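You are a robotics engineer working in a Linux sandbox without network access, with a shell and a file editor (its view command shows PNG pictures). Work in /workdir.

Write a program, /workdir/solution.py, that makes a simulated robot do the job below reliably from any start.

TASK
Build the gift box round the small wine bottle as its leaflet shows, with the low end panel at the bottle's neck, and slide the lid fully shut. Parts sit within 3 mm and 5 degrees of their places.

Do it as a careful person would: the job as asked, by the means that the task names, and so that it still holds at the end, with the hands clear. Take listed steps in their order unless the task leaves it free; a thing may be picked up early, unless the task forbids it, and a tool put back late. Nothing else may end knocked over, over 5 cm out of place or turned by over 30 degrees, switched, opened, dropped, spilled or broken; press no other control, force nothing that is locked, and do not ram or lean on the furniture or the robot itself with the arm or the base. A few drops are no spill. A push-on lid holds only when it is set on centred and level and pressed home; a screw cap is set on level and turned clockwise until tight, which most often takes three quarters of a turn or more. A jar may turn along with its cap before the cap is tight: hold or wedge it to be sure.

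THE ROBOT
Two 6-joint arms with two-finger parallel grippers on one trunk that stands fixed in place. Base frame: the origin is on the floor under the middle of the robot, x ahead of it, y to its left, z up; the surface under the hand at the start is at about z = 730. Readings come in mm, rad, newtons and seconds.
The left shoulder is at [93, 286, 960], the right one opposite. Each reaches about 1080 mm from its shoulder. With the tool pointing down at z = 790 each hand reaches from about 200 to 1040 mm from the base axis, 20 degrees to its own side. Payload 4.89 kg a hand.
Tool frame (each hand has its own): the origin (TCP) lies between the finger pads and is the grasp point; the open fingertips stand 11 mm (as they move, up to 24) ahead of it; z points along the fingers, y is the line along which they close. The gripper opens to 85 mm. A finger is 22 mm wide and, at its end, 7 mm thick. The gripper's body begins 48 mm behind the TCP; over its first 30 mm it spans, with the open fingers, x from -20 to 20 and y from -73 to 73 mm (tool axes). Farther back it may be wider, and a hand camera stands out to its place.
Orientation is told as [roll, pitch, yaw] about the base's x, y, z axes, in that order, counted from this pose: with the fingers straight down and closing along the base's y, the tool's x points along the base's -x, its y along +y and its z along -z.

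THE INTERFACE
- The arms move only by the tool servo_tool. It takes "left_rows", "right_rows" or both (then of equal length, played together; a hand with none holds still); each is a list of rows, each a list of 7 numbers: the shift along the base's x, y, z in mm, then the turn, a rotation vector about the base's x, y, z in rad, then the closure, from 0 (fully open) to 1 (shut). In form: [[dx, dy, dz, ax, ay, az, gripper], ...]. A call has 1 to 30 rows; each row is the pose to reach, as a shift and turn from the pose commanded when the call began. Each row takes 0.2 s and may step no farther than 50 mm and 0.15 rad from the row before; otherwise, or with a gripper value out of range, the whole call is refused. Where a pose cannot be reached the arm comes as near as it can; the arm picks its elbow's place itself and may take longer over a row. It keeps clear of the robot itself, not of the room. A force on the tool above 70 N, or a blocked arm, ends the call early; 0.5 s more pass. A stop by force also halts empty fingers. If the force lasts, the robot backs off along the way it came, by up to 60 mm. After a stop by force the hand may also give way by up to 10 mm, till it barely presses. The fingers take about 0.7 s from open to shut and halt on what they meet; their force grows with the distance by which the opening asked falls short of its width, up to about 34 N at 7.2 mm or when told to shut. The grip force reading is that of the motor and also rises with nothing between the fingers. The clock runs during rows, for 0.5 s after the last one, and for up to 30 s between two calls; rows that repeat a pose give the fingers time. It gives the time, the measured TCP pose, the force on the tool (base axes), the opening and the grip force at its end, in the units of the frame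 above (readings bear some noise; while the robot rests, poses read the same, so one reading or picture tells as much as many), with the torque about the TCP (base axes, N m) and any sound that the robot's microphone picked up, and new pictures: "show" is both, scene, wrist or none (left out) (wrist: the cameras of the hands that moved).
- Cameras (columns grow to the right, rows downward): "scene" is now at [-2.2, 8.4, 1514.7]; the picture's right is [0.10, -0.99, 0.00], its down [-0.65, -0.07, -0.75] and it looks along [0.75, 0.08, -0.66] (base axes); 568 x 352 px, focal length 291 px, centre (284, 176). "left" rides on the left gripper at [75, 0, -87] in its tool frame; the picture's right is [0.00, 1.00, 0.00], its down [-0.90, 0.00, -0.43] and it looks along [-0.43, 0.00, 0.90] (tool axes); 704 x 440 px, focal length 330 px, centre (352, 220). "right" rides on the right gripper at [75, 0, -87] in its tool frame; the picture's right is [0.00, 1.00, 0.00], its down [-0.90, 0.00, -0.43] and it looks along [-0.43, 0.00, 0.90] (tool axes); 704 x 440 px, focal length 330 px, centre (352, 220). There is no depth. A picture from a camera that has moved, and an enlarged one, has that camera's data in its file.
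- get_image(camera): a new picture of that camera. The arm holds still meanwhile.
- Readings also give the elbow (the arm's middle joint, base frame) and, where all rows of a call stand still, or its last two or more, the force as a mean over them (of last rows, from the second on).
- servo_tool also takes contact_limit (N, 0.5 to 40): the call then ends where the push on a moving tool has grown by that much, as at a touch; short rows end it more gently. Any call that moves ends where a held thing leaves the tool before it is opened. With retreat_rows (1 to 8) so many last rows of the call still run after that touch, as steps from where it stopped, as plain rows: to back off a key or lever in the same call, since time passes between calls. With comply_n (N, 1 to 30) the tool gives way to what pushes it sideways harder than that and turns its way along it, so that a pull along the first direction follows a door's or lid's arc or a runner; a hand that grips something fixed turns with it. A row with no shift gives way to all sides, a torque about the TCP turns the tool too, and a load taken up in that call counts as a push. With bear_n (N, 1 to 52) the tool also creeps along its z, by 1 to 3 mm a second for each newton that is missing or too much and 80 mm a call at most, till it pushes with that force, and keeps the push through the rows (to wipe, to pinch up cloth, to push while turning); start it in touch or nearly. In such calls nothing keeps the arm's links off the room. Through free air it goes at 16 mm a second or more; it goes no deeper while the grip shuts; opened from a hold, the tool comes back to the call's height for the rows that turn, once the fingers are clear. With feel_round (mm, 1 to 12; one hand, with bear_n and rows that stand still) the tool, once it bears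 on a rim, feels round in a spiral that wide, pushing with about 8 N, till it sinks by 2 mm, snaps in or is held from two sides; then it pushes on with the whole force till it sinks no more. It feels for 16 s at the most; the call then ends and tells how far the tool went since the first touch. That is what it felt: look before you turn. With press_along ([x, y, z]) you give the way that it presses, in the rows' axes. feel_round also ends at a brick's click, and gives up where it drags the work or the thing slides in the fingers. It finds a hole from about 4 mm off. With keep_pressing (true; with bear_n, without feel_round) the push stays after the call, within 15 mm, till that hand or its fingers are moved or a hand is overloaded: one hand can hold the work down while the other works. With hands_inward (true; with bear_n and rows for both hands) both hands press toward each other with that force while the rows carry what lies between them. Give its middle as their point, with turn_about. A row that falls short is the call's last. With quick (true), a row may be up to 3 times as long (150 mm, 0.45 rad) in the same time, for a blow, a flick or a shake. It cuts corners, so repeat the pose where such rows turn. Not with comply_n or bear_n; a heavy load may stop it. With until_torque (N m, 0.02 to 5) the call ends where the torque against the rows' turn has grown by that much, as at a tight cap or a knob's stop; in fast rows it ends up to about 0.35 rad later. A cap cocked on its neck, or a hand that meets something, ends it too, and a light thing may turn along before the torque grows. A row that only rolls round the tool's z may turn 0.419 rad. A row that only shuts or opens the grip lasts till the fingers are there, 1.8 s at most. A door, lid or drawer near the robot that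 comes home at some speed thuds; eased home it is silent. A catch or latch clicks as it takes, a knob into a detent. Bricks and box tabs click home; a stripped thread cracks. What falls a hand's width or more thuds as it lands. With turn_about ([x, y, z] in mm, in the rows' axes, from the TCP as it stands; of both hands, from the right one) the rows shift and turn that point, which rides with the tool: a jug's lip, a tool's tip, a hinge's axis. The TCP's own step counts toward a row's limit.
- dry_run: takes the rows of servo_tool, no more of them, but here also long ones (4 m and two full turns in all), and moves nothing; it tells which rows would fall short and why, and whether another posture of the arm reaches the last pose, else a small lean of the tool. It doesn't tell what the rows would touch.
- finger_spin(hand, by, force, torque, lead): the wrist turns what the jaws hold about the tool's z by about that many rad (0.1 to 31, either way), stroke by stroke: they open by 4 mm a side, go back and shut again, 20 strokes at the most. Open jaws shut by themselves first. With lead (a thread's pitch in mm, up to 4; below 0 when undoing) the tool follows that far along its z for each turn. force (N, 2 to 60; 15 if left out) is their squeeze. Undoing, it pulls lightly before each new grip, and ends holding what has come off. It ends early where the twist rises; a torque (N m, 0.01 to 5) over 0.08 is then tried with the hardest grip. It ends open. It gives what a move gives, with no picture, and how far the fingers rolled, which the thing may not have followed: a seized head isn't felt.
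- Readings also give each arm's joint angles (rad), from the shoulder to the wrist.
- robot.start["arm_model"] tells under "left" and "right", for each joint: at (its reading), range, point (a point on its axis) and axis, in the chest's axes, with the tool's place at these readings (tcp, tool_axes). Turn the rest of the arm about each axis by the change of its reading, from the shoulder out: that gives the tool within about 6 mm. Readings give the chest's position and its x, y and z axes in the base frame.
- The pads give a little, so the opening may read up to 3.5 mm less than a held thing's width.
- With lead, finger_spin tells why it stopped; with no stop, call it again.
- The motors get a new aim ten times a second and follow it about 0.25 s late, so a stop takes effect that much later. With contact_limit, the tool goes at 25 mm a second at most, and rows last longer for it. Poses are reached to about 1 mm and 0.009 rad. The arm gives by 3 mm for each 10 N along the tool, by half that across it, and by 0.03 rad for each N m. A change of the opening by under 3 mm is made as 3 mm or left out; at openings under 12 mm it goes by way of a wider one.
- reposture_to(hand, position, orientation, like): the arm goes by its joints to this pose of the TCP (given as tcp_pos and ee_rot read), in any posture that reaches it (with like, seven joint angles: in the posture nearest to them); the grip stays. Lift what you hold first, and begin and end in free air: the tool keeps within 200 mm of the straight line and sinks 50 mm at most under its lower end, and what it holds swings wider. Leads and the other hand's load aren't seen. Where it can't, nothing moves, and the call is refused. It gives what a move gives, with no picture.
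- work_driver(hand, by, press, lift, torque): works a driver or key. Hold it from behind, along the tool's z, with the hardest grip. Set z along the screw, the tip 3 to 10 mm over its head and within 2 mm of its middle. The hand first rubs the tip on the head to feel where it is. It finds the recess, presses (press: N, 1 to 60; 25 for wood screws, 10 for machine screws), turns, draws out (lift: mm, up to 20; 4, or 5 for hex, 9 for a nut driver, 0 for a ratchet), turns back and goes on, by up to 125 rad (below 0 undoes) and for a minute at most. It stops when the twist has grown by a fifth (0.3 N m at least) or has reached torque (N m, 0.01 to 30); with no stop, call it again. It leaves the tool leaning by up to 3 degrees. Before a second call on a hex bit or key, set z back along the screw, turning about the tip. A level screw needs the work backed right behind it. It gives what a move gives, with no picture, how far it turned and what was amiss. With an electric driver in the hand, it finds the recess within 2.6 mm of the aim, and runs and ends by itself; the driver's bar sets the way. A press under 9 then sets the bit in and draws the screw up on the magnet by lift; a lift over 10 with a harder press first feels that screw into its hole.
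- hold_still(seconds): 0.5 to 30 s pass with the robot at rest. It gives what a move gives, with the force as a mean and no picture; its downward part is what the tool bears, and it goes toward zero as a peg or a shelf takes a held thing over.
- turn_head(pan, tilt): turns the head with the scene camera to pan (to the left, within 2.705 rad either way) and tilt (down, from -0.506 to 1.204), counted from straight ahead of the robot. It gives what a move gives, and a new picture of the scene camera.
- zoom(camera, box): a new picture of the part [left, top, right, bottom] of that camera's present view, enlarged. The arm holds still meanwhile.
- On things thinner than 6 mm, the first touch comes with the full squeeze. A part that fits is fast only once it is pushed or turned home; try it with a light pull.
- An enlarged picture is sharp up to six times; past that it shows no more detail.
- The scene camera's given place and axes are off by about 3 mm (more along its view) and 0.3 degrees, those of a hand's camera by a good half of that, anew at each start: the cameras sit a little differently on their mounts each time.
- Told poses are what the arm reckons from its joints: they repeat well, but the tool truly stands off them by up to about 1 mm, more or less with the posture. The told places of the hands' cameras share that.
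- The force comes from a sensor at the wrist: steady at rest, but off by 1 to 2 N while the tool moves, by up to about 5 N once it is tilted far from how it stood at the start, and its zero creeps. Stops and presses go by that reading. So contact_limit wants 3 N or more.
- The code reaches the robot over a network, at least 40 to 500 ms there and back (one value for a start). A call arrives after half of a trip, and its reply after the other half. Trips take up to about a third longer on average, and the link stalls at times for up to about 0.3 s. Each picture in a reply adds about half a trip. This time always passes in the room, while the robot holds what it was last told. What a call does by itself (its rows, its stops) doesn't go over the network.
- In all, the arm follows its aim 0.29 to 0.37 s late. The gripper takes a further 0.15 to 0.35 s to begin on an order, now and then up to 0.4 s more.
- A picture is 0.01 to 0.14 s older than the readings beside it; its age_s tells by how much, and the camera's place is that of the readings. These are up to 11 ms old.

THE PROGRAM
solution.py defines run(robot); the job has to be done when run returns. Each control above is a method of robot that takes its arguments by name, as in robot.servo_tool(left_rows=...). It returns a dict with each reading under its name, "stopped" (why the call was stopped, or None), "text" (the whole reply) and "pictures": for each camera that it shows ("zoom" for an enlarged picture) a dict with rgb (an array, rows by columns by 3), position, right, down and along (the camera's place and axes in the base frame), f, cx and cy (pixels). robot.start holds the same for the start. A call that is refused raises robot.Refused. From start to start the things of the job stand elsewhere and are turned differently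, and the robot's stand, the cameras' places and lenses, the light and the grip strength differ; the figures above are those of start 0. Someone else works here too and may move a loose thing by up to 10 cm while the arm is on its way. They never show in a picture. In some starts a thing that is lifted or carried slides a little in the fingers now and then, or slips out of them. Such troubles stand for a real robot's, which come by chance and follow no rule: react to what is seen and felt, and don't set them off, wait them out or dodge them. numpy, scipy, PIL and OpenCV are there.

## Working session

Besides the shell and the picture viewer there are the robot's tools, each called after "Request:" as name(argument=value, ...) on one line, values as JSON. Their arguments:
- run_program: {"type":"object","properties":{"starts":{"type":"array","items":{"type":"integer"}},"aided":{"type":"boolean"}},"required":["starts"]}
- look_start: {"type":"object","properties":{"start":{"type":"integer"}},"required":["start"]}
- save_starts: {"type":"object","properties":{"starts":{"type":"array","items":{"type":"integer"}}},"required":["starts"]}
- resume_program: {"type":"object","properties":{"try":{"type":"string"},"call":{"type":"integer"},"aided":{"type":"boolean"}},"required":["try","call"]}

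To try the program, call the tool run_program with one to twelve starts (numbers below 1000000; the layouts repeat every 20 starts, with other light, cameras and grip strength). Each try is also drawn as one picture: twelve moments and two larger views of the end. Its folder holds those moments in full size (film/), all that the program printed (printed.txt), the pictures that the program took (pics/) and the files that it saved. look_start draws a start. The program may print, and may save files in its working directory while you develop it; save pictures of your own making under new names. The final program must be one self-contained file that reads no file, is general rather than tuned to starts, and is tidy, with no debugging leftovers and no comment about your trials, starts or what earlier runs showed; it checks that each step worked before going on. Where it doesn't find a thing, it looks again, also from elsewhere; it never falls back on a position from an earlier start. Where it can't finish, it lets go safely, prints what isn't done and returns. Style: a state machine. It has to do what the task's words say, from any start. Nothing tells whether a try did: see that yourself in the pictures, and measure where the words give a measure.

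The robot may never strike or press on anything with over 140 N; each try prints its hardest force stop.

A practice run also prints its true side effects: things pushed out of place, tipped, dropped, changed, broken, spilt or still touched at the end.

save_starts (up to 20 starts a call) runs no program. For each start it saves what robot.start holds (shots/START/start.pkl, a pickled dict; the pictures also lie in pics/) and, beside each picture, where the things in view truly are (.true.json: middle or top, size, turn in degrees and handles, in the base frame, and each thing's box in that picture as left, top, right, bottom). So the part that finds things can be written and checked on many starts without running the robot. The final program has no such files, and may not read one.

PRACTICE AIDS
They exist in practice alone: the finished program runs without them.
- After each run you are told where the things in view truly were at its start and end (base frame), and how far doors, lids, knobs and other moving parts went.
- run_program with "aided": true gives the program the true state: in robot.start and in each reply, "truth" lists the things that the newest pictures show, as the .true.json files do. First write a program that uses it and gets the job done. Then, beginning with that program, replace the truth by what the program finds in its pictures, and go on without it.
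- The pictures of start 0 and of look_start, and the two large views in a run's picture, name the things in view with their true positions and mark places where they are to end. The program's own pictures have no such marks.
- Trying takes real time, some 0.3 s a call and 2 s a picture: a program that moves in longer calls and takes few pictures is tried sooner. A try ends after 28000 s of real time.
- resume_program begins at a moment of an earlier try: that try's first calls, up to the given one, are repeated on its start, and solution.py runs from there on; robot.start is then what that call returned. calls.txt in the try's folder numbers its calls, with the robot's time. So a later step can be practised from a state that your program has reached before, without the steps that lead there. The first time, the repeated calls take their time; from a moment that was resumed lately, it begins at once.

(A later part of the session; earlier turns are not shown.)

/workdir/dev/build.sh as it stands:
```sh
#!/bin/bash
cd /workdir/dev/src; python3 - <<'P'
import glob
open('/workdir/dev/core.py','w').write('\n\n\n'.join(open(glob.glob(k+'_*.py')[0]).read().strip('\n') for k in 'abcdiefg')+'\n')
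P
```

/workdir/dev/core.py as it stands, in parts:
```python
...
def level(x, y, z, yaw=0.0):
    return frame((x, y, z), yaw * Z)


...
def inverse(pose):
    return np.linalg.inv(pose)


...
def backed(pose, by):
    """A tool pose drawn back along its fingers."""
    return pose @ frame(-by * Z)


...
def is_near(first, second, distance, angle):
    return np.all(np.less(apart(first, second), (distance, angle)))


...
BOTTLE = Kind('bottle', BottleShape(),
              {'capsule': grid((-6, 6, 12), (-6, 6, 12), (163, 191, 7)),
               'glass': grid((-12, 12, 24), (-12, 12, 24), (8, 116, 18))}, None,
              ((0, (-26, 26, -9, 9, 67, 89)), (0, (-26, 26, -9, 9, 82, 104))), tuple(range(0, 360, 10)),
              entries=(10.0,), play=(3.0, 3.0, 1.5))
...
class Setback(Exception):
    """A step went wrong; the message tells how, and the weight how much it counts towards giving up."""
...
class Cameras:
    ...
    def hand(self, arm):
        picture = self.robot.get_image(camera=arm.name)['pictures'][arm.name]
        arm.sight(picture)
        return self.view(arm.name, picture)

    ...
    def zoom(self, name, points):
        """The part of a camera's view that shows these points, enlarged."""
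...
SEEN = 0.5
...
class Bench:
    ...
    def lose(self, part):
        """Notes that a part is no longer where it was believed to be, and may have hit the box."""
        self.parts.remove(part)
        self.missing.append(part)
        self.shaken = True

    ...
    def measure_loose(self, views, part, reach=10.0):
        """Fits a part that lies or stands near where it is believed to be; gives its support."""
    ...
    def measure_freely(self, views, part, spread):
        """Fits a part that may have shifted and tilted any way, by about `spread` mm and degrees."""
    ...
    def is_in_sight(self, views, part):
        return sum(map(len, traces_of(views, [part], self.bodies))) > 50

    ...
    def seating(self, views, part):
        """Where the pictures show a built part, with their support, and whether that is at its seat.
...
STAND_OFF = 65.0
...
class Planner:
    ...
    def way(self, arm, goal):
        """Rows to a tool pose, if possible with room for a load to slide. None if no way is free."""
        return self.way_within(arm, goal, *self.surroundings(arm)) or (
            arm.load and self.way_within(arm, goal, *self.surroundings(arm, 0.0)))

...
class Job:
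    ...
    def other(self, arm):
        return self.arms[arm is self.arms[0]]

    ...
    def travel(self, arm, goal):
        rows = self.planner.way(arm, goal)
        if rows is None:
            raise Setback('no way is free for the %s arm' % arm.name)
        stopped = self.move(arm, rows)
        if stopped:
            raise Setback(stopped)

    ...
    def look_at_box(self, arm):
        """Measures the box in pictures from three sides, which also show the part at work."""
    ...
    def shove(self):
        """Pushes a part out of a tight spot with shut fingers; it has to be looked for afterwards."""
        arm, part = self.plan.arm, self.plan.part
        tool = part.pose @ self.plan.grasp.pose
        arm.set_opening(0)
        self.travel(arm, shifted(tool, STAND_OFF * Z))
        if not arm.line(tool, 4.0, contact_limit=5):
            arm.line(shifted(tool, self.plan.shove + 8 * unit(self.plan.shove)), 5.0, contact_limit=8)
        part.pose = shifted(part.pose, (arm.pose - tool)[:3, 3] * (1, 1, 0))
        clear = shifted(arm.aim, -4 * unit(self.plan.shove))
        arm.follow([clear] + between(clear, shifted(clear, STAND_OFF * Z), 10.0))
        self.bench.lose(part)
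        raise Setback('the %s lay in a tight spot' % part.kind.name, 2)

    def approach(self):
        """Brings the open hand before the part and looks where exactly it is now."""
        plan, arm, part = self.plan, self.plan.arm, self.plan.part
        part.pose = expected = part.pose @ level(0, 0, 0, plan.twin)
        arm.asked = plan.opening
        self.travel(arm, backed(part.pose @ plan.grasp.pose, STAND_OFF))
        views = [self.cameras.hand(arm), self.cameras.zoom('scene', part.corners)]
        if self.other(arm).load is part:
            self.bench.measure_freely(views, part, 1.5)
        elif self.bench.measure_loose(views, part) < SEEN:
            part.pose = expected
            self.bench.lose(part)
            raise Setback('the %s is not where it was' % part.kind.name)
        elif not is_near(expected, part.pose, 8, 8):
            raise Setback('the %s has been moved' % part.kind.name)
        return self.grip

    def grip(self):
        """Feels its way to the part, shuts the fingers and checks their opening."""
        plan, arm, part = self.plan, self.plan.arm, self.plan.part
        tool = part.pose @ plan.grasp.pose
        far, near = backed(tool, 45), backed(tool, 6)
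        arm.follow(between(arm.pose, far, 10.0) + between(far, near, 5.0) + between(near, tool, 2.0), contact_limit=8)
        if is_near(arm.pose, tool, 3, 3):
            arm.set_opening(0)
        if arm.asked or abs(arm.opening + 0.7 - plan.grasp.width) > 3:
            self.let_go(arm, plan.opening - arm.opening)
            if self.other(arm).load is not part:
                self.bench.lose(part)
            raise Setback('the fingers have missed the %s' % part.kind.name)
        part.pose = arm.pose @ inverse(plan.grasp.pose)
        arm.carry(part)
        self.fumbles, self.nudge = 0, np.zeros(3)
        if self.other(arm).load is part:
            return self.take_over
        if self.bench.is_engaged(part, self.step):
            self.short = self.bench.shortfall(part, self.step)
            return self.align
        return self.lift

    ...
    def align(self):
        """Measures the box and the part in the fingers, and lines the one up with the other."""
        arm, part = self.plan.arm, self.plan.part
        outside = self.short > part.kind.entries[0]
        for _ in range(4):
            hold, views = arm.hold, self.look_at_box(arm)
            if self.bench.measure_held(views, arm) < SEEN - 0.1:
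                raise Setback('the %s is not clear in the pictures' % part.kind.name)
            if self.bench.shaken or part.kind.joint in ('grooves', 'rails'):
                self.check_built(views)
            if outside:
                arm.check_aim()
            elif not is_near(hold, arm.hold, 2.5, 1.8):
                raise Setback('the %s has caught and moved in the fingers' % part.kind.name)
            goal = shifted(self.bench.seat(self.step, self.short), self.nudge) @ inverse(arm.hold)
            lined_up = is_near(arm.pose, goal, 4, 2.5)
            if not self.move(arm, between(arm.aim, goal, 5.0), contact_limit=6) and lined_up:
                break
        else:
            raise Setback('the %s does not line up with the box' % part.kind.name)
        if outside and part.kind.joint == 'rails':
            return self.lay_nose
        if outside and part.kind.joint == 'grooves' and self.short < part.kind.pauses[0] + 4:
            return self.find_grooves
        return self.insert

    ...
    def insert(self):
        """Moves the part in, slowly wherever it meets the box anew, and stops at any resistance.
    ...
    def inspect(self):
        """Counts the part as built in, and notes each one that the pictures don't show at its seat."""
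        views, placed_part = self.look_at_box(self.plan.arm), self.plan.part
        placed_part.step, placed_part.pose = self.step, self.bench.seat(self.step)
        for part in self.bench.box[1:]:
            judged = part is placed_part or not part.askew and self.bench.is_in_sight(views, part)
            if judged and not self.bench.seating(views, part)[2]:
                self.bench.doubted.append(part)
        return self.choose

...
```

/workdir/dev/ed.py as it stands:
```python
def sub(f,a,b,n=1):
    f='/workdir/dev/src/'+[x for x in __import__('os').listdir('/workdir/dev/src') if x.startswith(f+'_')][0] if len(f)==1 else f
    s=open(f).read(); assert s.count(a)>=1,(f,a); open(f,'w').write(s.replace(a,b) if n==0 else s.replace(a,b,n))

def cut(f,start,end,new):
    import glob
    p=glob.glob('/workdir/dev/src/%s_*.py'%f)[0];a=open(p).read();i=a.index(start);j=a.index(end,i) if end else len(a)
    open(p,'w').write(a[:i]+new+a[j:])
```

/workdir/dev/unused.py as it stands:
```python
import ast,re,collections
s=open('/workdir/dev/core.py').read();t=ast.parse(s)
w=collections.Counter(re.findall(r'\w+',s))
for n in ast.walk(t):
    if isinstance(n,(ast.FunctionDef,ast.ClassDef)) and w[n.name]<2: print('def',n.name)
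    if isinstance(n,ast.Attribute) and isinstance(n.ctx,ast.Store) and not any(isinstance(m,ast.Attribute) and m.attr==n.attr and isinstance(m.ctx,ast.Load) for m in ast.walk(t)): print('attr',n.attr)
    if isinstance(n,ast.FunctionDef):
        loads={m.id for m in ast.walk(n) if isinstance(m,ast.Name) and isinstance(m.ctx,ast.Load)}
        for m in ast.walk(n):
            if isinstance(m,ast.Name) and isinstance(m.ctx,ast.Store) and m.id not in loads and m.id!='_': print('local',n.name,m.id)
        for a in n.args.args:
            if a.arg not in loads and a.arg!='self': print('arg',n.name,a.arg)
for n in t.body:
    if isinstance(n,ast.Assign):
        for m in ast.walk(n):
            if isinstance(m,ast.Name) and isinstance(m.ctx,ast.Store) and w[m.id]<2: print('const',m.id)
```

View /tmp/a.png

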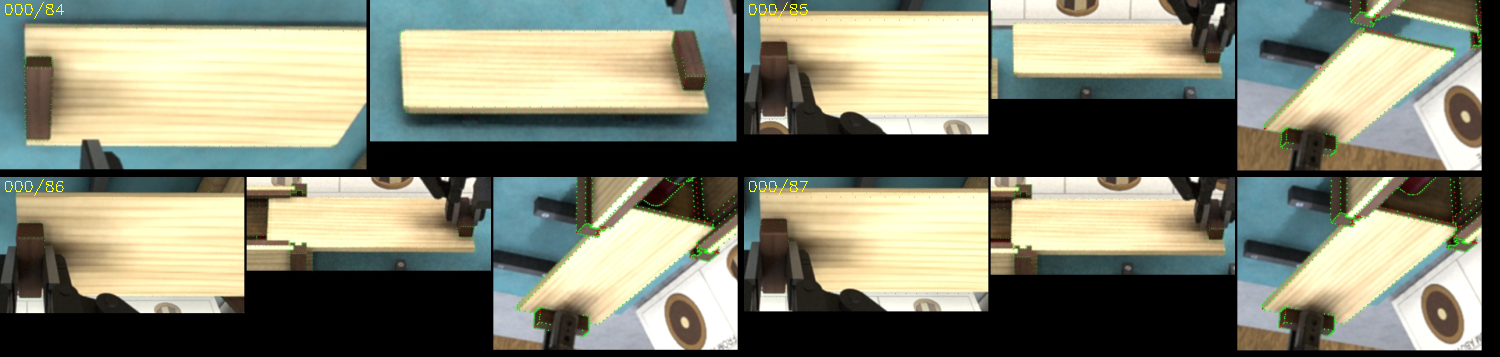

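```bash
cd /workdir/dev; python3 - <<'E'
from ed import *
cut('g','    def approach(self):','    def grip(self):','''    def approach(self):
        """Brings the open hand before the part and looks where exactly it is now.

        The bottle would topple at a touch, so the hand first makes sure of it from farther off.
        """
        plan, arm, part = self.plan, self.plan.arm, self.plan.part
        expected = part.pose @ level(0, 0, 0, plan.twin)
        arm.asked = plan.opening
        far, near = (backed(expected @ plan.grasp.pose, back) for back in (STAND_OFF + 100, STAND_OFF))
        for stop in (far, near) if part.kind is BOTTLE and self.planner.way(arm, far) else (near,):
            part.pose = expected
            self.travel(arm, stop)
            views = [self.cameras.hand(arm), self.cameras.zoom('scene', part.corners)]
            if self.other(arm).load is part:
                self.bench.measure_freely(views, part, 1.5)
            elif self.bench.measure_loose(views, part) < SEEN:
                part.pose = expected
                self.bench.lose(part)
                raise Setback('the %s is not where it was' % part.kind.name)
            elif not is_near(expected, part.pose, 8, 8):
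                raise Setback('the %s has been moved' % part.kind.name)
        return self.grip

''')
sub('g','''            hold, views = arm.hold, self.look_at_box(arm)
''','''            hold, in_box = arm.hold, inverse(floor.pose) @ part.pose
            views = self.look_at_box(arm)
''')
sub('g','''        arm, part = self.plan.arm, self.plan.part
        outside = self.short''','''        arm, part, floor = self.plan.arm, self.plan.part, self.bench.floor
        outside = self.short''')
sub('g','''            elif not is_near(hold, arm.hold, 2.5, 1.8):
''','''            elif not is_near(hold, arm.hold, 2.5, 1.8) and not is_near(floor.pose @ in_box, part.pose, 2.5, 1.8):
''')
sub('g','''            judged = part is placed_part or not part.askew and self.bench.is_in_sight(views, part)
            if judged and not self.bench.seating(views, part)[2]:
                self.bench.doubted.append(part)
''','''            if part is placed_part or self.bench.is_in_sight(views, part):
                if self.bench.seating(views, part)[2]:
                    part.askew = False
                elif not part.askew:
                    self.bench.doubted.append(part)
''')
E
bash build.sh; awk 'length>120' core.py; grep -n "def approach" -A26 core.py | tail -8; grep -n "def is_near" -B8 -A5 core.py; grep -n "askew" core.py
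cat > ../solution.py <<'E'
import sys; sys.path.insert(0,'/workdir/dev'); import logged, numpy as np
def run(robot):
    logged.MOVES.update((6,))
    logged.run(robot, lambda job,n: job.setbacks[job.step]>12)
E
```

```text
2033-            elif not is_near(expected, part.pose, 8, 8):
2034-                raise Setback('the %s has been moved' % part.kind.name)
2035-        return self.grip
2036-
2037-    def grip(self):
2038-        """Feels its way to the part, shuts the fingers and checks their opening."""
2039-        plan, arm, part = self.plan, self.plan.arm, self.plan.part
2040-        tool = part.pose @ plan.grasp.pose
67-    return np.degrees(Rotation.from_matrix(end[:3, :3] @ start[:3, :3].T).as_rotvec())
68-
69-
70-def apart(start, end):
71-    """Distance and angle between two poses."""
72-    return np.linalg.norm(end[:3, 3] - start[:3, 3]), np.linalg.norm(turn_between(start, end))
73-
74-
75:def is_near(first, second, distance, angle):
76-    return np.all(np.less(apart(first, second), (distance, angle)))
77-
78-
79-def angle_between(a, b):
80-    return np.degrees(np.arccos(np.clip(unit(a) @ unit(b), -1, 1)))
447:    `step` is the number of the step that built it in, if one has; a part is `askew` if it
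453:        self.kind, self.step, self.askew = kind, None, False
1855:            if (shaken or part.kind is POST) and not part.askew and bench.is_in_sight(views, part):
1958:            parts[0].step, parts[0].askew = self.step, True
2172:            raise Setback('the %s lies too far askew in the fingers' % part.kind.name)
2204:                    part.askew = False
2205:                elif not part.askew:
2253:            if part.askew:
```

Request:
run_program(starts=[92007,92000,93001,93003,93008,93010,93011,93015,93016,93017])

```text
start 92007: the program ran to its end; ended at 810 s after 398 calls; force stops 0; side effects: none; picture: runs/058_start92007/film.png
truly, at the start (base frame, mm): grooved walnut corner post middle [755.0, -145.0, 790.0], turned 0.0 degrees; grooved walnut corner post middle [755.0, -195.0, 790.0], turned -90.0 degrees; grooved walnut corner post middle [755.0, -245.0, 790.0], turned -90.0 degrees; grooved walnut corner post middle [755.0, -295.0, 790.0], turned -180.0 degrees; railed side panel middle [886.0, 370.0, 785.0], turned -90.0 degrees; railed side panel middle [941.0, 370.0, 785.0], turned -90.0 degrees; tall end panel middle [825.0, 306.0, 785.0], turned -90.0 degrees; low end panel middle [825.0, 434.0, 779.0], turned -90.0 degrees; bottle neck cradle middle [770.0, 306.0, 766.0], turned -90.0 degrees; bottle foot cradle middle [996.0, 333.0, 756.0], turned -104.0 degrees; small wine bottle middle [993.0, -322.0, 840.0], turned -164.0 degrees; small sliding lid middle [865.0, -216.0, 769.0], turned -90.0 degrees
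truly, at the end (base frame, mm): grooved walnut corner post middle [937.0, -37.0, 790.0], turned 90.0 degrees; grooved walnut corner post middle [937.0, 179.0, 790.0], turned -180.0 degrees; grooved walnut corner post middle [833.0, 178.0, 790.0], turned -90.0 degrees; grooved walnut corner post middle [833.0, -38.0, 790.0], turned 0.0 degrees; railed side panel middle [932.0, 71.0, 794.0], turned 90.0 degrees; railed side panel middle [838.0, 70.0, 794.0], turned -90.0 degrees; tall end panel middle [885.0, 178.0, 794.0], turned 0.0 degrees; low end panel middle [885.0, -38.0, 788.0], turned -179.0 degrees; small wine bottle middle [885.0, 70.0, 788.0], turned -180.0 degrees; small sliding lid middle [886.0, 64.0, 831.0], turned -90.0 degrees
Setback: the bottle is not where it was
The gift box is built and its lid is shut.
setbacks [0, 0, 0, 0, 0, 0, 1, 0, 0, 0, 0, 0, 0] real 1272

start 92000: the program ran to its end; ended at 753 s after 395 calls; force stops 0; side effects: none; picture: runs/058_start92000/film.png
truly, at the start (base frame, mm): grooved walnut corner post middle [705.0, -95.0, 790.0], turned 0.0 degrees; grooved walnut corner post middle [705.0, -145.0, 790.0], turned -90.0 degrees; grooved walnut corner post middle [705.0, -195.0, 790.0], turned -90.0 degrees; grooved walnut corner post middle [705.0, -245.0, 790.0], turned -180.0 degrees; railed side panel middle [835.0, 420.0, 785.0], turned -90.0 degrees; railed side panel middle [890.0, 420.0, 785.0], turned -90.0 degrees; tall end panel middle [775.0, 356.0, 785.0], turned -90.0 degrees; low end panel middle [775.0, 484.0, 779.0], turned -90.0 degrees; bottle neck cradle middle [720.0, 356.0, 766.0], turned -90.0 degrees; bottle foot cradle middle [952.0, 361.0, 756.0], turned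 122.0 degrees; small wine bottle middle [927.0, -319.0, 840.0], turned -20.0 degrees; small sliding lid middle [815.0, -166.0, 769.0], turned -90.0 degrees; teal kit board middle [820.0, 120.0, 748.0], turned -90.0 degrees; mortised gift box floor middle [835.0, 120.0, 749.0], turned -90.0 degrees
truly, at the end (base frame, mm): grooved walnut corner post middle [887.0, 228.0, 790.0], turned -180.0 degrees; grooved walnut corner post middle [887.0, 12.0, 790.0], turned 90.0 degrees; grooved walnut corner post middle [783.0, 228.0, 790.0], turned -90.0 degrees; grooved walnut corner post middle [783.0, 12.0, 790.0], turned 0.0 degrees; railed side panel middle [882.0, 120.0, 794.0], turned 90.0 degrees; railed side panel middle [788.0, 120.0, 794.0], turned -90.0 degrees; tall end panel middle [835.0, 228.0, 794.0], turned 0.0 degrees; low end panel middle [835.0, 12.0, 788.0], turned 180.0 degrees; bottle neck cradle middle [835.0, 48.0, 767.0], turned 0.0 degrees; small wine bottle middle [835.0, 119.0, 788.0], turned -180.0 degrees; small sliding lid middle [835.0, 115.0, 831.0], turned -90.0 degrees
Setback: the bottle is not where it was
The gift box is built and its lid is shut.
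setbacks [0, 0, 0, 0, 0, 0, 1, 0, 0, 0, 0, 0, 0] real 1164

start 93001: the program ran to its end; ended at 794 s after 377 calls; force stops 0; side effects: none; picture: runs/058_start93001/film.png
truly, at the start (base frame, mm): grooved walnut corner post middle [605.0, -95.0, 790.0], turned 0.0 degrees; grooved walnut corner post middle [605.0, -145.0, 790.0], turned -90.0 degrees; grooved walnut corner post middle [605.0, -195.0, 790.0], turned -90.0 degrees; grooved walnut corner post middle [605.0, -245.0, 790.0], turned -180.0 degrees; railed side panel middle [736.0, 420.0, 785.0], turned -90.0 degrees; railed side panel middle [791.0, 420.0, 785.0], turned -90.0 degrees; tall end panel middle [675.0, 356.0, 785.0], turned -90.0 degrees; low end panel middle [675.0, 484.0, 779.0], turned -90.0 degrees; bottle neck cradle middle [620.0, 356.0, 766.0], turned -90.0 degrees; bottle foot cradle middle [548.0, 511.0, 744.0], turned 97.0 degrees; small wine bottle middle [808.0, -300.0, 840.0], turned 78.0 degrees; small sliding lid middle [715.0, -166.0, 769.0], turned -90.0 degrees; teal kit board middle [720.0, 120.0, 748.0], turned -90.0 degrees; mortised gift box floor middle [735.0, 120.0, 749.0], turned -90.0 degrees; ice pail leaflet middle [989.0, -105.0, 863.0], turned -90.0 degrees
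truly, at the end (base frame, mm): grooved walnut corner post middle [787.0, 227.0, 790.0], turned 180.0 degrees; grooved walnut corner post middle [787.0, 11.0, 790.0], turned 90.0 degrees; grooved walnut corner post middle [683.0, 227.0, 790.0], turned -90.0 degrees; grooved walnut corner post middle [683.0, 11.0, 790.0], turned 0.0 degrees; railed side panel middle [782.0, 120.0, 794.0], turned 90.0 degrees; railed side panel middle [688.0, 120.0, 794.0], turned -90.0 degrees; tall end panel middle [735.0, 227.0, 794.0], turned 0.0 degrees; low end panel middle [735.0, 11.0, 788.0], turned -180.0 degrees; bottle neck cradle middle [735.0, 48.0, 767.0], turned 0.0 degrees; bottle foot cradle middle [735.0, 179.0, 762.0], turned 180.0 degrees; small wine bottle middle [735.0, 119.0, 788.0], turned -180.0 degrees; small sliding lid middle [735.0, 113.0, 831.0], turned -90.0 degrees
Setback: the bottle is not where it was
The gift box is built and its lid is shut.
setbacks [0, 0, 0, 0, 0, 0, 1, 0, 0, 0, 0, 0, 0] real 1228

start 93003: the program ran to its end; ended at 770 s after 378 calls; force stops 0; side effects: none; picture: runs/058_start93003/film.png
truly, at the start (base frame, mm): grooved walnut corner post middle [605.0, -95.0, 790.0], turned 0.0 degrees; grooved walnut corner post middle [605.0, -145.0, 790.0], turned -90.0 degrees; grooved walnut corner post middle [605.0, -195.0, 790.0], turned -90.0 degrees; grooved walnut corner post middle [605.0, -245.0, 790.0], turned -180.0 degrees; railed side panel middle [736.0, 420.0, 785.0], turned -90.0 degrees; railed side panel middle [791.0, 420.0, 785.0], turned -90.0 degrees; tall end panel middle [675.0, 356.0, 785.0], turned -90.0 degrees; low end panel middle [675.0, 484.0, 779.0], turned -90.0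 degrees; bottle neck cradle middle [620.0, 356.0, 766.0], turned -90.0 degrees; bottle foot cradle middle [568.0, 161.0, 756.0], turned -30.0 degrees; small wine bottle middle [804.0, -204.0, 840.0], turned -6.0 degrees; small sliding lid middle [715.0, -166.0, 769.0], turned -90.0 degrees; teal kit board middle [720.0, 120.0, 748.0], turned -90.0 degrees; mortised gift box floor middle [735.0, 120.0, 749.0], turned -90.0 degrees; gift box leaflet middle [989.0, 345.0, 863.0], turned -90.0 degrees; ice pail leaflet middle [989.0, -105.0, 863.0], turned -90.0 degrees
truly, at the end (base frame, mm): grooved walnut corner post middle [786.0, 228.0, 790.0], turned -180.0 degrees; grooved walnut corner post middle [787.0, 12.0, 790.0], turned 90.0 degrees; grooved walnut corner post middle [682.0, 228.0, 790.0], turned -90.0 degrees; grooved walnut corner post middle [683.0, 11.0, 790.0], turned 0.0 degrees; railed side panel middle [781.0, 120.0, 794.0], turned 90.0 degrees; railed side panel middle [688.0, 120.0, 794.0], turned -90.0 degrees; tall end panel middle [734.0, 228.0, 794.0], turned 0.0 degrees; low end panel middle [735.0, 12.0, 788.0], turned -180.0 degrees; bottle neck cradle middle [735.0, 48.0, 767.0], turned 0.0 degrees; bottle foot cradle middle [735.0, 180.0, 762.0], turned -180.0 degrees; small wine bottle middle [735.0, 119.0, 788.0], turned 180.0 degrees; small sliding lid middle [734.0, 114.0, 831.0], turned -90.0 degrees
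Setback: the bottle is not where it was
The gift box is built and its lid is shut.
setbacks [0, 0, 0, 0, 0, 0, 1, 0, 0, 0, 0, 0, 0] real 1235

start 93008: the program ran to its end; ended at 735 s after 387 calls; force stops 0; side effects: none; picture: runs/058_start93008/film.png
truly, at the start (base frame, mm): grooved walnut corner post middle [655.0, -145.0, 790.0], turned 0.0 degrees; grooved walnut corner post middle [655.0, -195.0, 790.0], turned -90.0 degrees; grooved walnut corner post middle [655.0, -245.0, 790.0], turned -90.0 degrees; grooved walnut corner post middle [655.0, -295.0, 790.0], turned -180.0 degrees; railed side panel middle [786.0, 370.0, 785.0], turned -90.0 degrees; railed side panel middle [841.0, 370.0, 785.0], turned -90.0 degrees; tall end panel middle [725.0, 306.0, 785.0], turned -90.0 degrees; low end panel middle [725.0, 434.0, 779.0], turned -90.0 degrees; bottle neck cradle middle [670.0, 306.0, 766.0], turned -90.0 degrees; bottle foot cradle middle [621.0, 230.0, 756.0], turned -111.0 degrees; small wine bottle middle [878.0, -346.0, 840.0], turned -146.0 degrees; small sliding lid middle [765.0, -216.0, 769.0], turned -90.0 degrees; teal kit board middle [770.0, 70.0, 748.0], turned -90.0 degrees; mortised gift box floor middle [785.0, 70.0, 749.0], turned -90.0 degrees; gift box leaflet middle [1039.0, 295.0, 863.0], turned -90.0 degrees
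truly, at the end (base frame, mm): grooved walnut corner post middle [837.0, 178.0, 790.0], turned 180.0 degrees; grooved walnut corner post middle [837.0, -38.0, 790.0], turned 90.0 degrees; grooved walnut corner post middle [733.0, 178.0, 790.0], turned -90.0 degrees; grooved walnut corner post middle [733.0, -38.0, 790.0], turned 0.0 degrees; railed side panel middle [832.0, 70.0, 794.0], turned 90.0 degrees; railed side panel middle [738.0, 71.0, 794.0], turned -90.0 degrees; tall end panel middle [785.0, 178.0, 794.0], turned 0.0 degrees; low end panel middle [785.0, -38.0, 788.0], turned -180.0 degrees; bottle neck cradle middle [785.0, -2.0, 767.0], turned 0.0 degrees; bottle foot cradle middle [785.0, 130.0, 762.0], turned 0.0 degrees; small wine bottle middle [785.0, 70.0, 788.0], turned 180.0 degrees; small sliding lid middle [785.0, 64.0, 831.0], turned -90.0 degrees
Setback: the corner post sticks 5 mm before its seat
Setback: the bottle is not where it was
The gift box is built and its lid is shut.
setbacks [0, 0, 0, 1, 0, 0, 1, 0, 0, 0, 0, 0, 0] real 1177

start 93010: the program ran to its end; ended at 807 s after 400 calls; force stops 0; side effects: none; picture: runs/058_start93010/film.png
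truly, at the start (base frame, mm): grooved walnut corner post middle [755.0, -195.0, 790.0], turned 0.0 degrees; grooved walnut corner post middle [755.0, -245.0, 790.0], turned -90.0 degrees; grooved walnut corner post middle [755.0, -295.0, 790.0], turned -90.0 degrees; grooved walnut corner post middle [755.0, -345.0, 790.0], turned -180.0 degrees; railed side panel middle [886.0, 320.0, 785.0], turned -90.0 degrees; railed side panel middle [941.0, 320.0, 785.0], turned -90.0 degrees; tall end panel middle [825.0, 256.0, 785.0], turned -90.0 degrees; low end panel middle [825.0, 384.0, 779.0], turned -90.0 degrees; bottle neck cradle middle [770.0, 256.0, 766.0], turned -90.0 degrees; bottle foot cradle middle [736.0, 369.0, 756.0], turned 103.0 degrees; small wine bottle middle [980.0, -318.0, 840.0], turned -179.0 degrees; small sliding lid middle [865.0, -266.0, 769.0], turned -90.0 degrees; mortised gift box floor middle [885.0, 20.0, 749.0], turned -90.0 degrees
truly, at the end (base frame, mm): grooved walnut corner post middle [937.0, -88.0, 790.0], turned 90.0 degrees; grooved walnut corner post middle [936.0, 128.0, 790.0], turned -180.0 degrees; grooved walnut corner post middle [832.0, 128.0, 790.0], turned -90.0 degrees; grooved walnut corner post middle [833.0, -89.0, 790.0], turned 0.0 degrees; railed side panel middle [932.0, 20.0, 794.0], turned 90.0 degrees; railed side panel middle [838.0, 20.0, 794.0], turned -90.0 degrees; tall end panel middle [885.0, 128.0, 794.0], turned 0.0 degrees; low end panel middle [885.0, -88.0, 788.0], turned -179.0 degrees; small wine bottle middle [885.0, 20.0, 788.0], turned -180.0 degrees; small sliding lid middle [885.0, 14.0, 831.0], turned -90.0 degrees
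Setback: the corner post sticks 6 mm before its seat
Setback: the corner post sticks 6 mm before its seat
Setback: the corner post sticks 6 mm before its seat
Setback: the bottle is not where it was
The gift box is built and its lid is shut.
setbacks [1, 0, 0, 2, 0, 0, 1, 0, 0, 0, 0, 0, 0] real 1294

start 93011: the program ran to its end; ended at 896 s after 423 calls; force stops 0; side effects: none; picture: runs/058_start93011/film.png
truly, at the start (base frame, mm): grooved walnut corner post middle [555.0, -145.0, 790.0], turned 0.0 degrees; grooved walnut corner post middle [555.0, -195.0, 790.0], turned -90.0 degrees; grooved walnut corner post middle [555.0, -245.0, 790.0], turned -90.0 degrees; grooved walnut corner post middle [555.0, -295.0, 790.0], turned -180.0 degrees; railed side panel middle [686.0, 370.0, 785.0], turned -90.0 degrees; railed side panel middle [741.0, 370.0, 785.0], turned -90.0 degrees; tall end panel middle [625.0, 306.0, 785.0], turned -90.0 degrees; low end panel middle [625.0, 434.0, 779.0], turned -90.0 degrees; bottle neck cradle middle [570.0, 306.0, 766.0], turned -90.0 degrees; bottle foot cradle middle [570.0, 546.0, 734.0], turned 165.0 degrees; small wine bottle middle [770.0, -367.0, 840.0], turned -90.0 degrees; small sliding lid middle [665.0, -216.0, 769.0], turned -90.0 degrees; gift box leaflet middle [938.0, 316.0, 863.0], turned -90.0 degrees; teal kit board middle [670.0, 70.0, 748.0], turned -90.0 degrees; mortised gift box floor middle [685.0, 70.0, 749.0], turned -90.0 degrees
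truly, at the end (base frame, mm): grooved walnut corner post middle [737.0, 179.0, 790.0], turned -180.0 degrees; grooved walnut corner post middle [738.0, -37.0, 790.0], turned 91.0 degrees; grooved walnut corner post middle [633.0, 179.0, 790.0], turned -90.0 degrees; grooved walnut corner post middle [634.0, -37.0, 790.0], turned 1.0 degrees; railed side panel middle [732.0, 72.0, 794.0], turned 90.0 degrees; railed side panel middle [639.0, 71.0, 794.0], turned -90.0 degrees; tall end panel middle [685.0, 179.0, 794.0], turned 0.0 degrees; low end panel middle [686.0, -37.0, 788.0], turned -180.0 degrees; bottle neck cradle middle [686.0, -1.0, 767.0], turned -180.0 degrees; bottle foot cradle middle [685.0, 131.0, 762.0], turned 0.0 degrees; small wine bottle middle [685.0, 70.0, 788.0], turned -180.0 degrees; small sliding lid middle [685.0, 65.0, 831.0], turned -90.0 degrees
Setback: the corner post sticks 7 mm before its seat
Setback: the corner post sticks 7 mm before its seat
Setback: the corner post sticks 6 mm before its seat
Setback: the bottle is not where it was
The gift box is built and its lid is shut.
setbacks [2, 0, 0, 1, 0, 0, 1, 0, 0, 0, 0, 0, 0] real 1385

start 93015: the program ran to its end; ended at 844 s after 392 calls; force stops 0; side effects: none; picture: runs/058_start93015/film.png
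truly, at the start (base frame, mm): grooved walnut corner post middle [555.0, -245.0, 790.0], turned 0.0 degrees; grooved walnut corner post middle [555.0, -295.0, 790.0], turned -90.0 degrees; grooved walnut corner post middle [555.0, -345.0, 790.0], turned -90.0 degrees; grooved walnut corner post middle [555.0, -395.0, 790.0], turned -180.0 degrees; railed side panel middle [686.0, 270.0, 785.0], turned -90.0 degrees; railed side panel middle [741.0, 270.0, 785.0], turned -90.0 degrees; tall end panel middle [625.0, 206.0, 785.0], turned -90.0 degrees; low end panel middle [625.0, 334.0, 779.0], turned -90.0 degrees; bottle neck cradle middle [570.0, 206.0, 766.0], turned -90.0 degrees; bottle foot cradle middle [793.0, 262.0, 756.0], turned -73.0 degrees; small wine bottle middle [754.0, -378.0, 840.0], turned 95.0 degrees; small sliding lid middle [665.0, -316.0, 769.0], turned -90.0 degrees; gift box leaflet middle [939.0, 195.0, 863.0], turned -90.0 degrees; teal kit board middle [670.0, -30.0, 748.0], turned -90.0 degrees; mortised gift box floor middle [685.0, -30.0, 749.0], turned -90.0 degrees
truly, at the end (base frame, mm): grooved walnut corner post middle [737.0, 78.0, 790.0], turned 180.0 degrees; grooved walnut corner post middle [737.0, -138.0, 790.0], turned 90.0 degrees; grooved walnut corner post middle [633.0, 78.0, 790.0], turned -90.0 degrees; grooved walnut corner post middle [633.0, -138.0, 790.0], turned 0.0 degrees; railed side panel middle [731.0, -29.0, 794.0], turned 90.0 degrees; railed side panel middle [638.0, -29.0, 794.0], turned -90.0 degrees; tall end panel middle [685.0, 78.0, 794.0], turned 0.0 degrees; low end panel middle [684.0, -138.0, 788.0], turned 0.0 degrees; bottle neck cradle middle [684.0, -101.0, 767.0], turned 180.0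 degrees; bottle foot cradle middle [685.0, 30.0, 762.0], turned 180.0 degrees; small wine bottle middle [685.0, -30.0, 788.0], turned -1.0 degrees; small sliding lid middle [685.0, -36.0, 831.0], turned -90.0 degrees
Setback: the corner post sticks 6 mm before its seat
Setback: the bottle is not where it was
The gift box is built and its lid is shut.
setbacks [0, 0, 0, 1, 0, 0, 1, 0, 0, 0, 0, 0, 0] real 1253

start 93016: the program ran to its end; ended at 712 s after 373 calls; force stops 0; side effects: none; picture: runs/058_start93016/film.png
truly, at the start (base frame, mm): grooved walnut corner post middle [605.0, -295.0, 790.0], turned 0.0 degrees; grooved walnut corner post middle [605.0, -345.0, 790.0], turned -90.0 degrees; grooved walnut corner post middle [605.0, -395.0, 790.0], turned -90.0 degrees; grooved walnut corner post middle [605.0, -445.0, 790.0], turned -180.0 degrees; railed side panel middle [736.0, 220.0, 785.0], turned -90.0 degrees; railed side panel middle [791.0, 220.0, 785.0], turned -90.0 degrees; tall end panel middle [675.0, 156.0, 785.0], turned -90.0 degrees; low end panel middle [675.0, 284.0, 779.0], turned -90.0 degrees; bottle neck cradle middle [620.0, 156.0, 766.0], turned -90.0 degrees; bottle foot cradle middle [840.0, 68.0, 756.0], turned 86.0 degrees; small wine bottle middle [835.0, -459.0, 840.0], turned -132.0 degrees; small sliding lid middle [715.0, -366.0, 769.0], turned -90.0 degrees; teal kit board middle [720.0, -80.0, 748.0], turned -90.0 degrees; mortised gift box floor middle [735.0, -80.0, 749.0], turned -90.0 degrees
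truly, at the end (base frame, mm): grooved walnut corner post middle [787.0, 29.0, 790.0], turned 180.0 degrees; grooved walnut corner post middle [787.0, -188.0, 790.0], turned 90.0 degrees; grooved walnut corner post middle [683.0, 28.0, 790.0], turned -90.0 degrees; grooved walnut corner post middle [683.0, -188.0, 790.0], turned 0.0 degrees; railed side panel middle [782.0, -80.0, 794.0], turned 90.0 degrees; railed side panel middle [688.0, -80.0, 794.0], turned -90.0 degrees; tall end panel middle [736.0, 29.0, 794.0], turned 0.0 degrees; low end panel middle [735.0, -188.0, 788.0], turned -180.0 degrees; small wine bottle middle [735.0, -80.0, 788.0], turned 180.0 degrees; small sliding lid middle [735.0, -85.0, 831.0], turned -90.0 degrees
Setback: the bottle is not where it was
The gift box is built and its lid is shut.
setbacks [0, 0, 0, 0, 0, 0, 1, 0, 0, 0, 0, 0, 0] real 1107

start 93017: the program ran to its end; ended at 732 s after 404 calls; force stops 0; side effects: none; picture: runs/058_start93017/film.png
truly, at the start (base frame, mm): grooved walnut corner post middle [655.0, -245.0, 790.0], turned 0.0 degrees; grooved walnut corner post middle [655.0, -295.0, 790.0], turned -90.0 degrees; grooved walnut corner post middle [655.0, -345.0, 790.0], turned -90.0 degrees; grooved walnut corner post middle [655.0, -395.0, 790.0], turned -180.0 degrees; railed side panel middle [786.0, 270.0, 785.0], turned -90.0 degrees; railed side panel middle [841.0, 270.0, 785.0], turned -90.0 degrees; tall end panel middle [725.0, 206.0, 785.0], turned -90.0 degrees; low end panel middle [725.0, 334.0, 779.0], turned -90.0 degrees; bottle neck cradle middle [670.0, 206.0, 766.0], turned -90.0 degrees; bottle foot cradle middle [658.0, 17.0, 756.0], turned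 -163.0 degrees; small wine bottle middle [852.0, -597.0, 756.0], turned -179.0 degrees; small sliding lid middle [765.0, -316.0, 769.0], turned -90.0 degrees; teal kit board middle [770.0, -30.0, 748.0], turned -90.0 degrees; mortised gift box floor middle [785.0, -30.0, 749.0], turned -90.0 degrees; gift box leaflet middle [1039.0, 195.0, 863.0], turned -90.0 degrees
truly, at the end (base frame, mm): grooved walnut corner post middle [839.0, 78.0, 790.0], turned 179.0 degrees; grooved walnut corner post middle [837.0, -138.0, 790.0], turned 90.0 degrees; grooved walnut corner post middle [735.0, 79.0, 790.0], turned -90.0 degrees; grooved walnut corner post middle [733.0, -138.0, 790.0], turned 0.0 degrees; railed side panel middle [833.0, -30.0, 794.0], turned 89.0 degrees; railed side panel middle [739.0, -29.0, 794.0], turned -90.0 degrees; tall end panel middle [787.0, 78.0, 794.0], turned 0.0 degrees; low end panel middle [785.0, -138.0, 788.0], turned 180.0 degrees; small wine bottle middle [786.0, -30.0, 788.0], turned 179.0 degrees; small sliding lid middle [786.0, -36.0, 831.0], turned -91.0 degrees
Setback: the corner post sticks 6 mm before its seat
Setback: the corner post sticks 6 mm before its seat
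Setback: the bottle is not where it was
The gift box is built and its lid is shut.
setbacks [1, 0, 1, 0, 0, 0, 1, 0, 0, 0, 0, 0, 0] real 1118
```

```bash
cd /workdir/dev; bash build.sh; cp core.py ../solution.py; cp core.py final_059.py; cd ..; wc -l solution.py; awk 'length>120' solution.py; python3 dev/unused.py; python3 -m pyflakes solution.py 2>&1 | head; echo '--- file access / leftovers'; grep -n -i "open(\|pickle\|imwrite\|import os\|import sys\|truth\|trial\|debug\|todo\|earlier run\|start [0-9]" solution.py; echo '--- prints'; grep -n "print(" solution.py; echo '--- comments'; grep -n "^ *#" solution.py | cut -c1-130; python3 dev/brief.py 058_ | grep -i "bottle\|^==" | cut -c1-130 | head -50
```

```text
2258 solution.py
def __len__
arg plan_shove step
attr weight
python3.13: No module named pyflakes
--- file access / leftovers
--- prints
1770:                print('Setback:', setback)
2246:        print('Not built in:', ', '.join(kind.name for step, (kind, _) in enumerate(STEPS) if step not in built))
2251:        print('The gift box is built and its lid is shut.')
2254:                print('Not done: a %s seems a little out of place, and no hand can get at it.' % part.kind.name)
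--- comments
20:# ---------------------------------------------------------------------------- poses and boxes
176:# ---------------------------------------------------------------------------- models of the things
371:# Plates have x along their length, y across their faces and z = 0 at their lower edge.
395:# The box floor has z = 0 at its top and the bottle's foot towards +y.
400:# The leaflet's steps, each with its part's seat in the floor's frame.
409:# The kit's frame is that of the floor as it is laid out on the board.
456:# ---------------------------------------------------------------------------- fitting models to pictures
461:# For each material: the logarithms of red and of blue over green, how far they may stray,
462:# and the least and greatest logarithm of green.
695:# ---------------------------------------------------------------------------- the arms and cameras
939:# ---------------------------------------------------------------------------- finding a lost part
1113:# ---------------------------------------------------------------------------- what stands on the table
1417:# ---------------------------------------------------------------------------- planning grasps and ways
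1742:# ---------------------------------------------------------------------------- the job
1774:    # ------------------------------------------------------------------------ shared moves
1891:    # ------------------------------------------------------------------------ states
== 058_start92000
  choose 5 181  FORCED MOVE bottle [-54. 8.3 0. ]
  choose 5 181  plan bottle right cost 8.0 [ 0. 6.7 83.2] [ 0. -0.8 -0.6] w 52.0 72.0 True
  approach 6 183  SETBACK the bottle is not where it was
  search 6 186  39 locate 4 bottle [ 925.6 -317.5 840. ] [-0. -0. 1.] -132 191.61 12.4s
  choose 6 202  plan bottle right cost 8.0 [ 0. 6.7 83.2] [ 0. -0.8 -0.6] w 52.0 72.0 True
== 058_start92007
  search 0 24  9 locate 4 bottle [ 994. -321.3 840. ] [ 0. -0. 1.] 77 136.42 8.2s
  choose 5 185  FORCED MOVE bottle [-33.5 -26.6 0. ]
  choose 5 185  plan bottle right cost 8.8 [ 0. 6. 84.] [ 0. -0.7 -0.7] w 52.0 72.0 True
  approach 6 187  SETBACK the bottle is not where it was
  search 6 190  40 locate 4 bottle [ 994.4 -321.2 840. ] [ 0. -0. 1.] -36 150.03 8.4s
  choose 6 206  plan bottle right cost 8.8 [ 0. 6. 84.] [ 0. -0.7 -0.7] w 52.0 72.0 True
== 058_start93001
  choose 5 166  FORCED MOVE bottle [ 1.2 -93.9 0. ]
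  choose 5 166  plan bottle right cost 8.0 [ 0. 6.7 83.2] [ 0. -0.8 -0.6] w 52.0 72.0 True
  approach 6 168  SETBACK the bottle is not where it was
  search 6 171  38 locate 4 bottle [ 807.9 -300.3 840. ] [-0. 0. 1.] -19 182.28 13.3s
  choose 6 189  plan bottle right cost 8.0 [ 0. 6.7 83.2] [ 0. -0.8 -0.6] w 52.0 72.0 True
== 058_start93003
  search 0 24  9 locate 4 bottle [ 802.6 -205. 840. ] [-0. 0. 1.] 178 133.88 6.4s
  choose 5 167  FORCED MOVE bottle [ 8. -41.9 0. ]
  choose 5 167  plan bottle right cost 8.0 [ 0. 6.7 83.2] [ 0. -0.8 -0.6] w 52.0 72.0 True
  approach 6 169  SETBACK the bottle is not where it was
  search 6 172  38 locate 4 bottle [ 802.4 -205. 840. ] [-0. 0. 1.] -106 116.8 14.1s
  choose 6 190  plan bottle right cost 8.0 [ 0. 6.7 83.2] [ 0. -0.8 -0.6] w 52.0 72.0 True
== 058_start93008
  choose 5 174  FORCED MOVE bottle [-28.5 12.8 0. ]
  choose 5 174  plan bottle right cost 7.7 [ 0. 6.7 83.2] [ 0. -0.8 -0.6] w 52.0 72.0 True
  approach 6 176  SETBACK the bottle is not where it was
  search 6 179  39 locate 4 bottle [ 878.6 -346.2 840. ] [ 0. -0. 1.] 87 175.27 8.4s
  choose 6 196  plan bottle right cost 7.7 [ 0. 6.7 83.2] [ 0. -0.8 -0.6] w 52.0 72.0 True
== 058_start93010
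  choose 5 187  FORCED MOVE bottle [-29.3 -56. 0. ]
  choose 5 187  plan bottle right cost 7.4 [ 0. 6. 84.] [ 0. -0.7 -0.7] w 52.0 72.0 True
  approach 6 189  SETBACK the bottle is not where it was
  search 6 192  41 locate 4 bottle [ 979.8 -319. 840. ] [-0. -0. 1.] -20 164.61 5.6s
  choose 6 208  plan bottle right cost 7.4 [ 0. 6. 84.] [ 0. -0.7 -0.7] w 52.0 72.0 True
== 058_start93011
  choose 5 209  FORCED MOVE bottle [-42. 7.8 0. ]
  choose 5 209  plan bottle right cost 7.7 [ 0. 6.7 83.2] [ 0. -0.8 -0.6] w 52.0 72.0 True
  approach 6 211  SETBACK the bottle is not where it was
  search 6 214  43 locate 4 bottle [ 769.2 -365.9 840. ] [0. 0. 1.] 72 198.44 5.4s
  choose 6 232  plan bottle right cost 7.7 [ 0. 6.7 83.2] [ 0. -0.8 -0.6] w 52.0 72.0 True
== 058_start93015
  choose 5 180  FORCED MOVE bottle [ 60. -47.7 0. ]
  choose 5 180  plan bottle right cost 7.4 [ 0. 6. 84.] [ 0. -0.7 -0.7] w 52.0 72.0 True
  approach 6 182  SETBACK the bottle is not where it was
  search 6 185  40 locate 4 bottle [ 754.8 -377.5 840. ] [-0. 0. 1.] 173 138.51 6.3s
  choose 6 202  plan bottle right cost 7.3 [ 0. 6. 84.] [ 0. -0.7 -0.7] w 52.0 72.0 True
```

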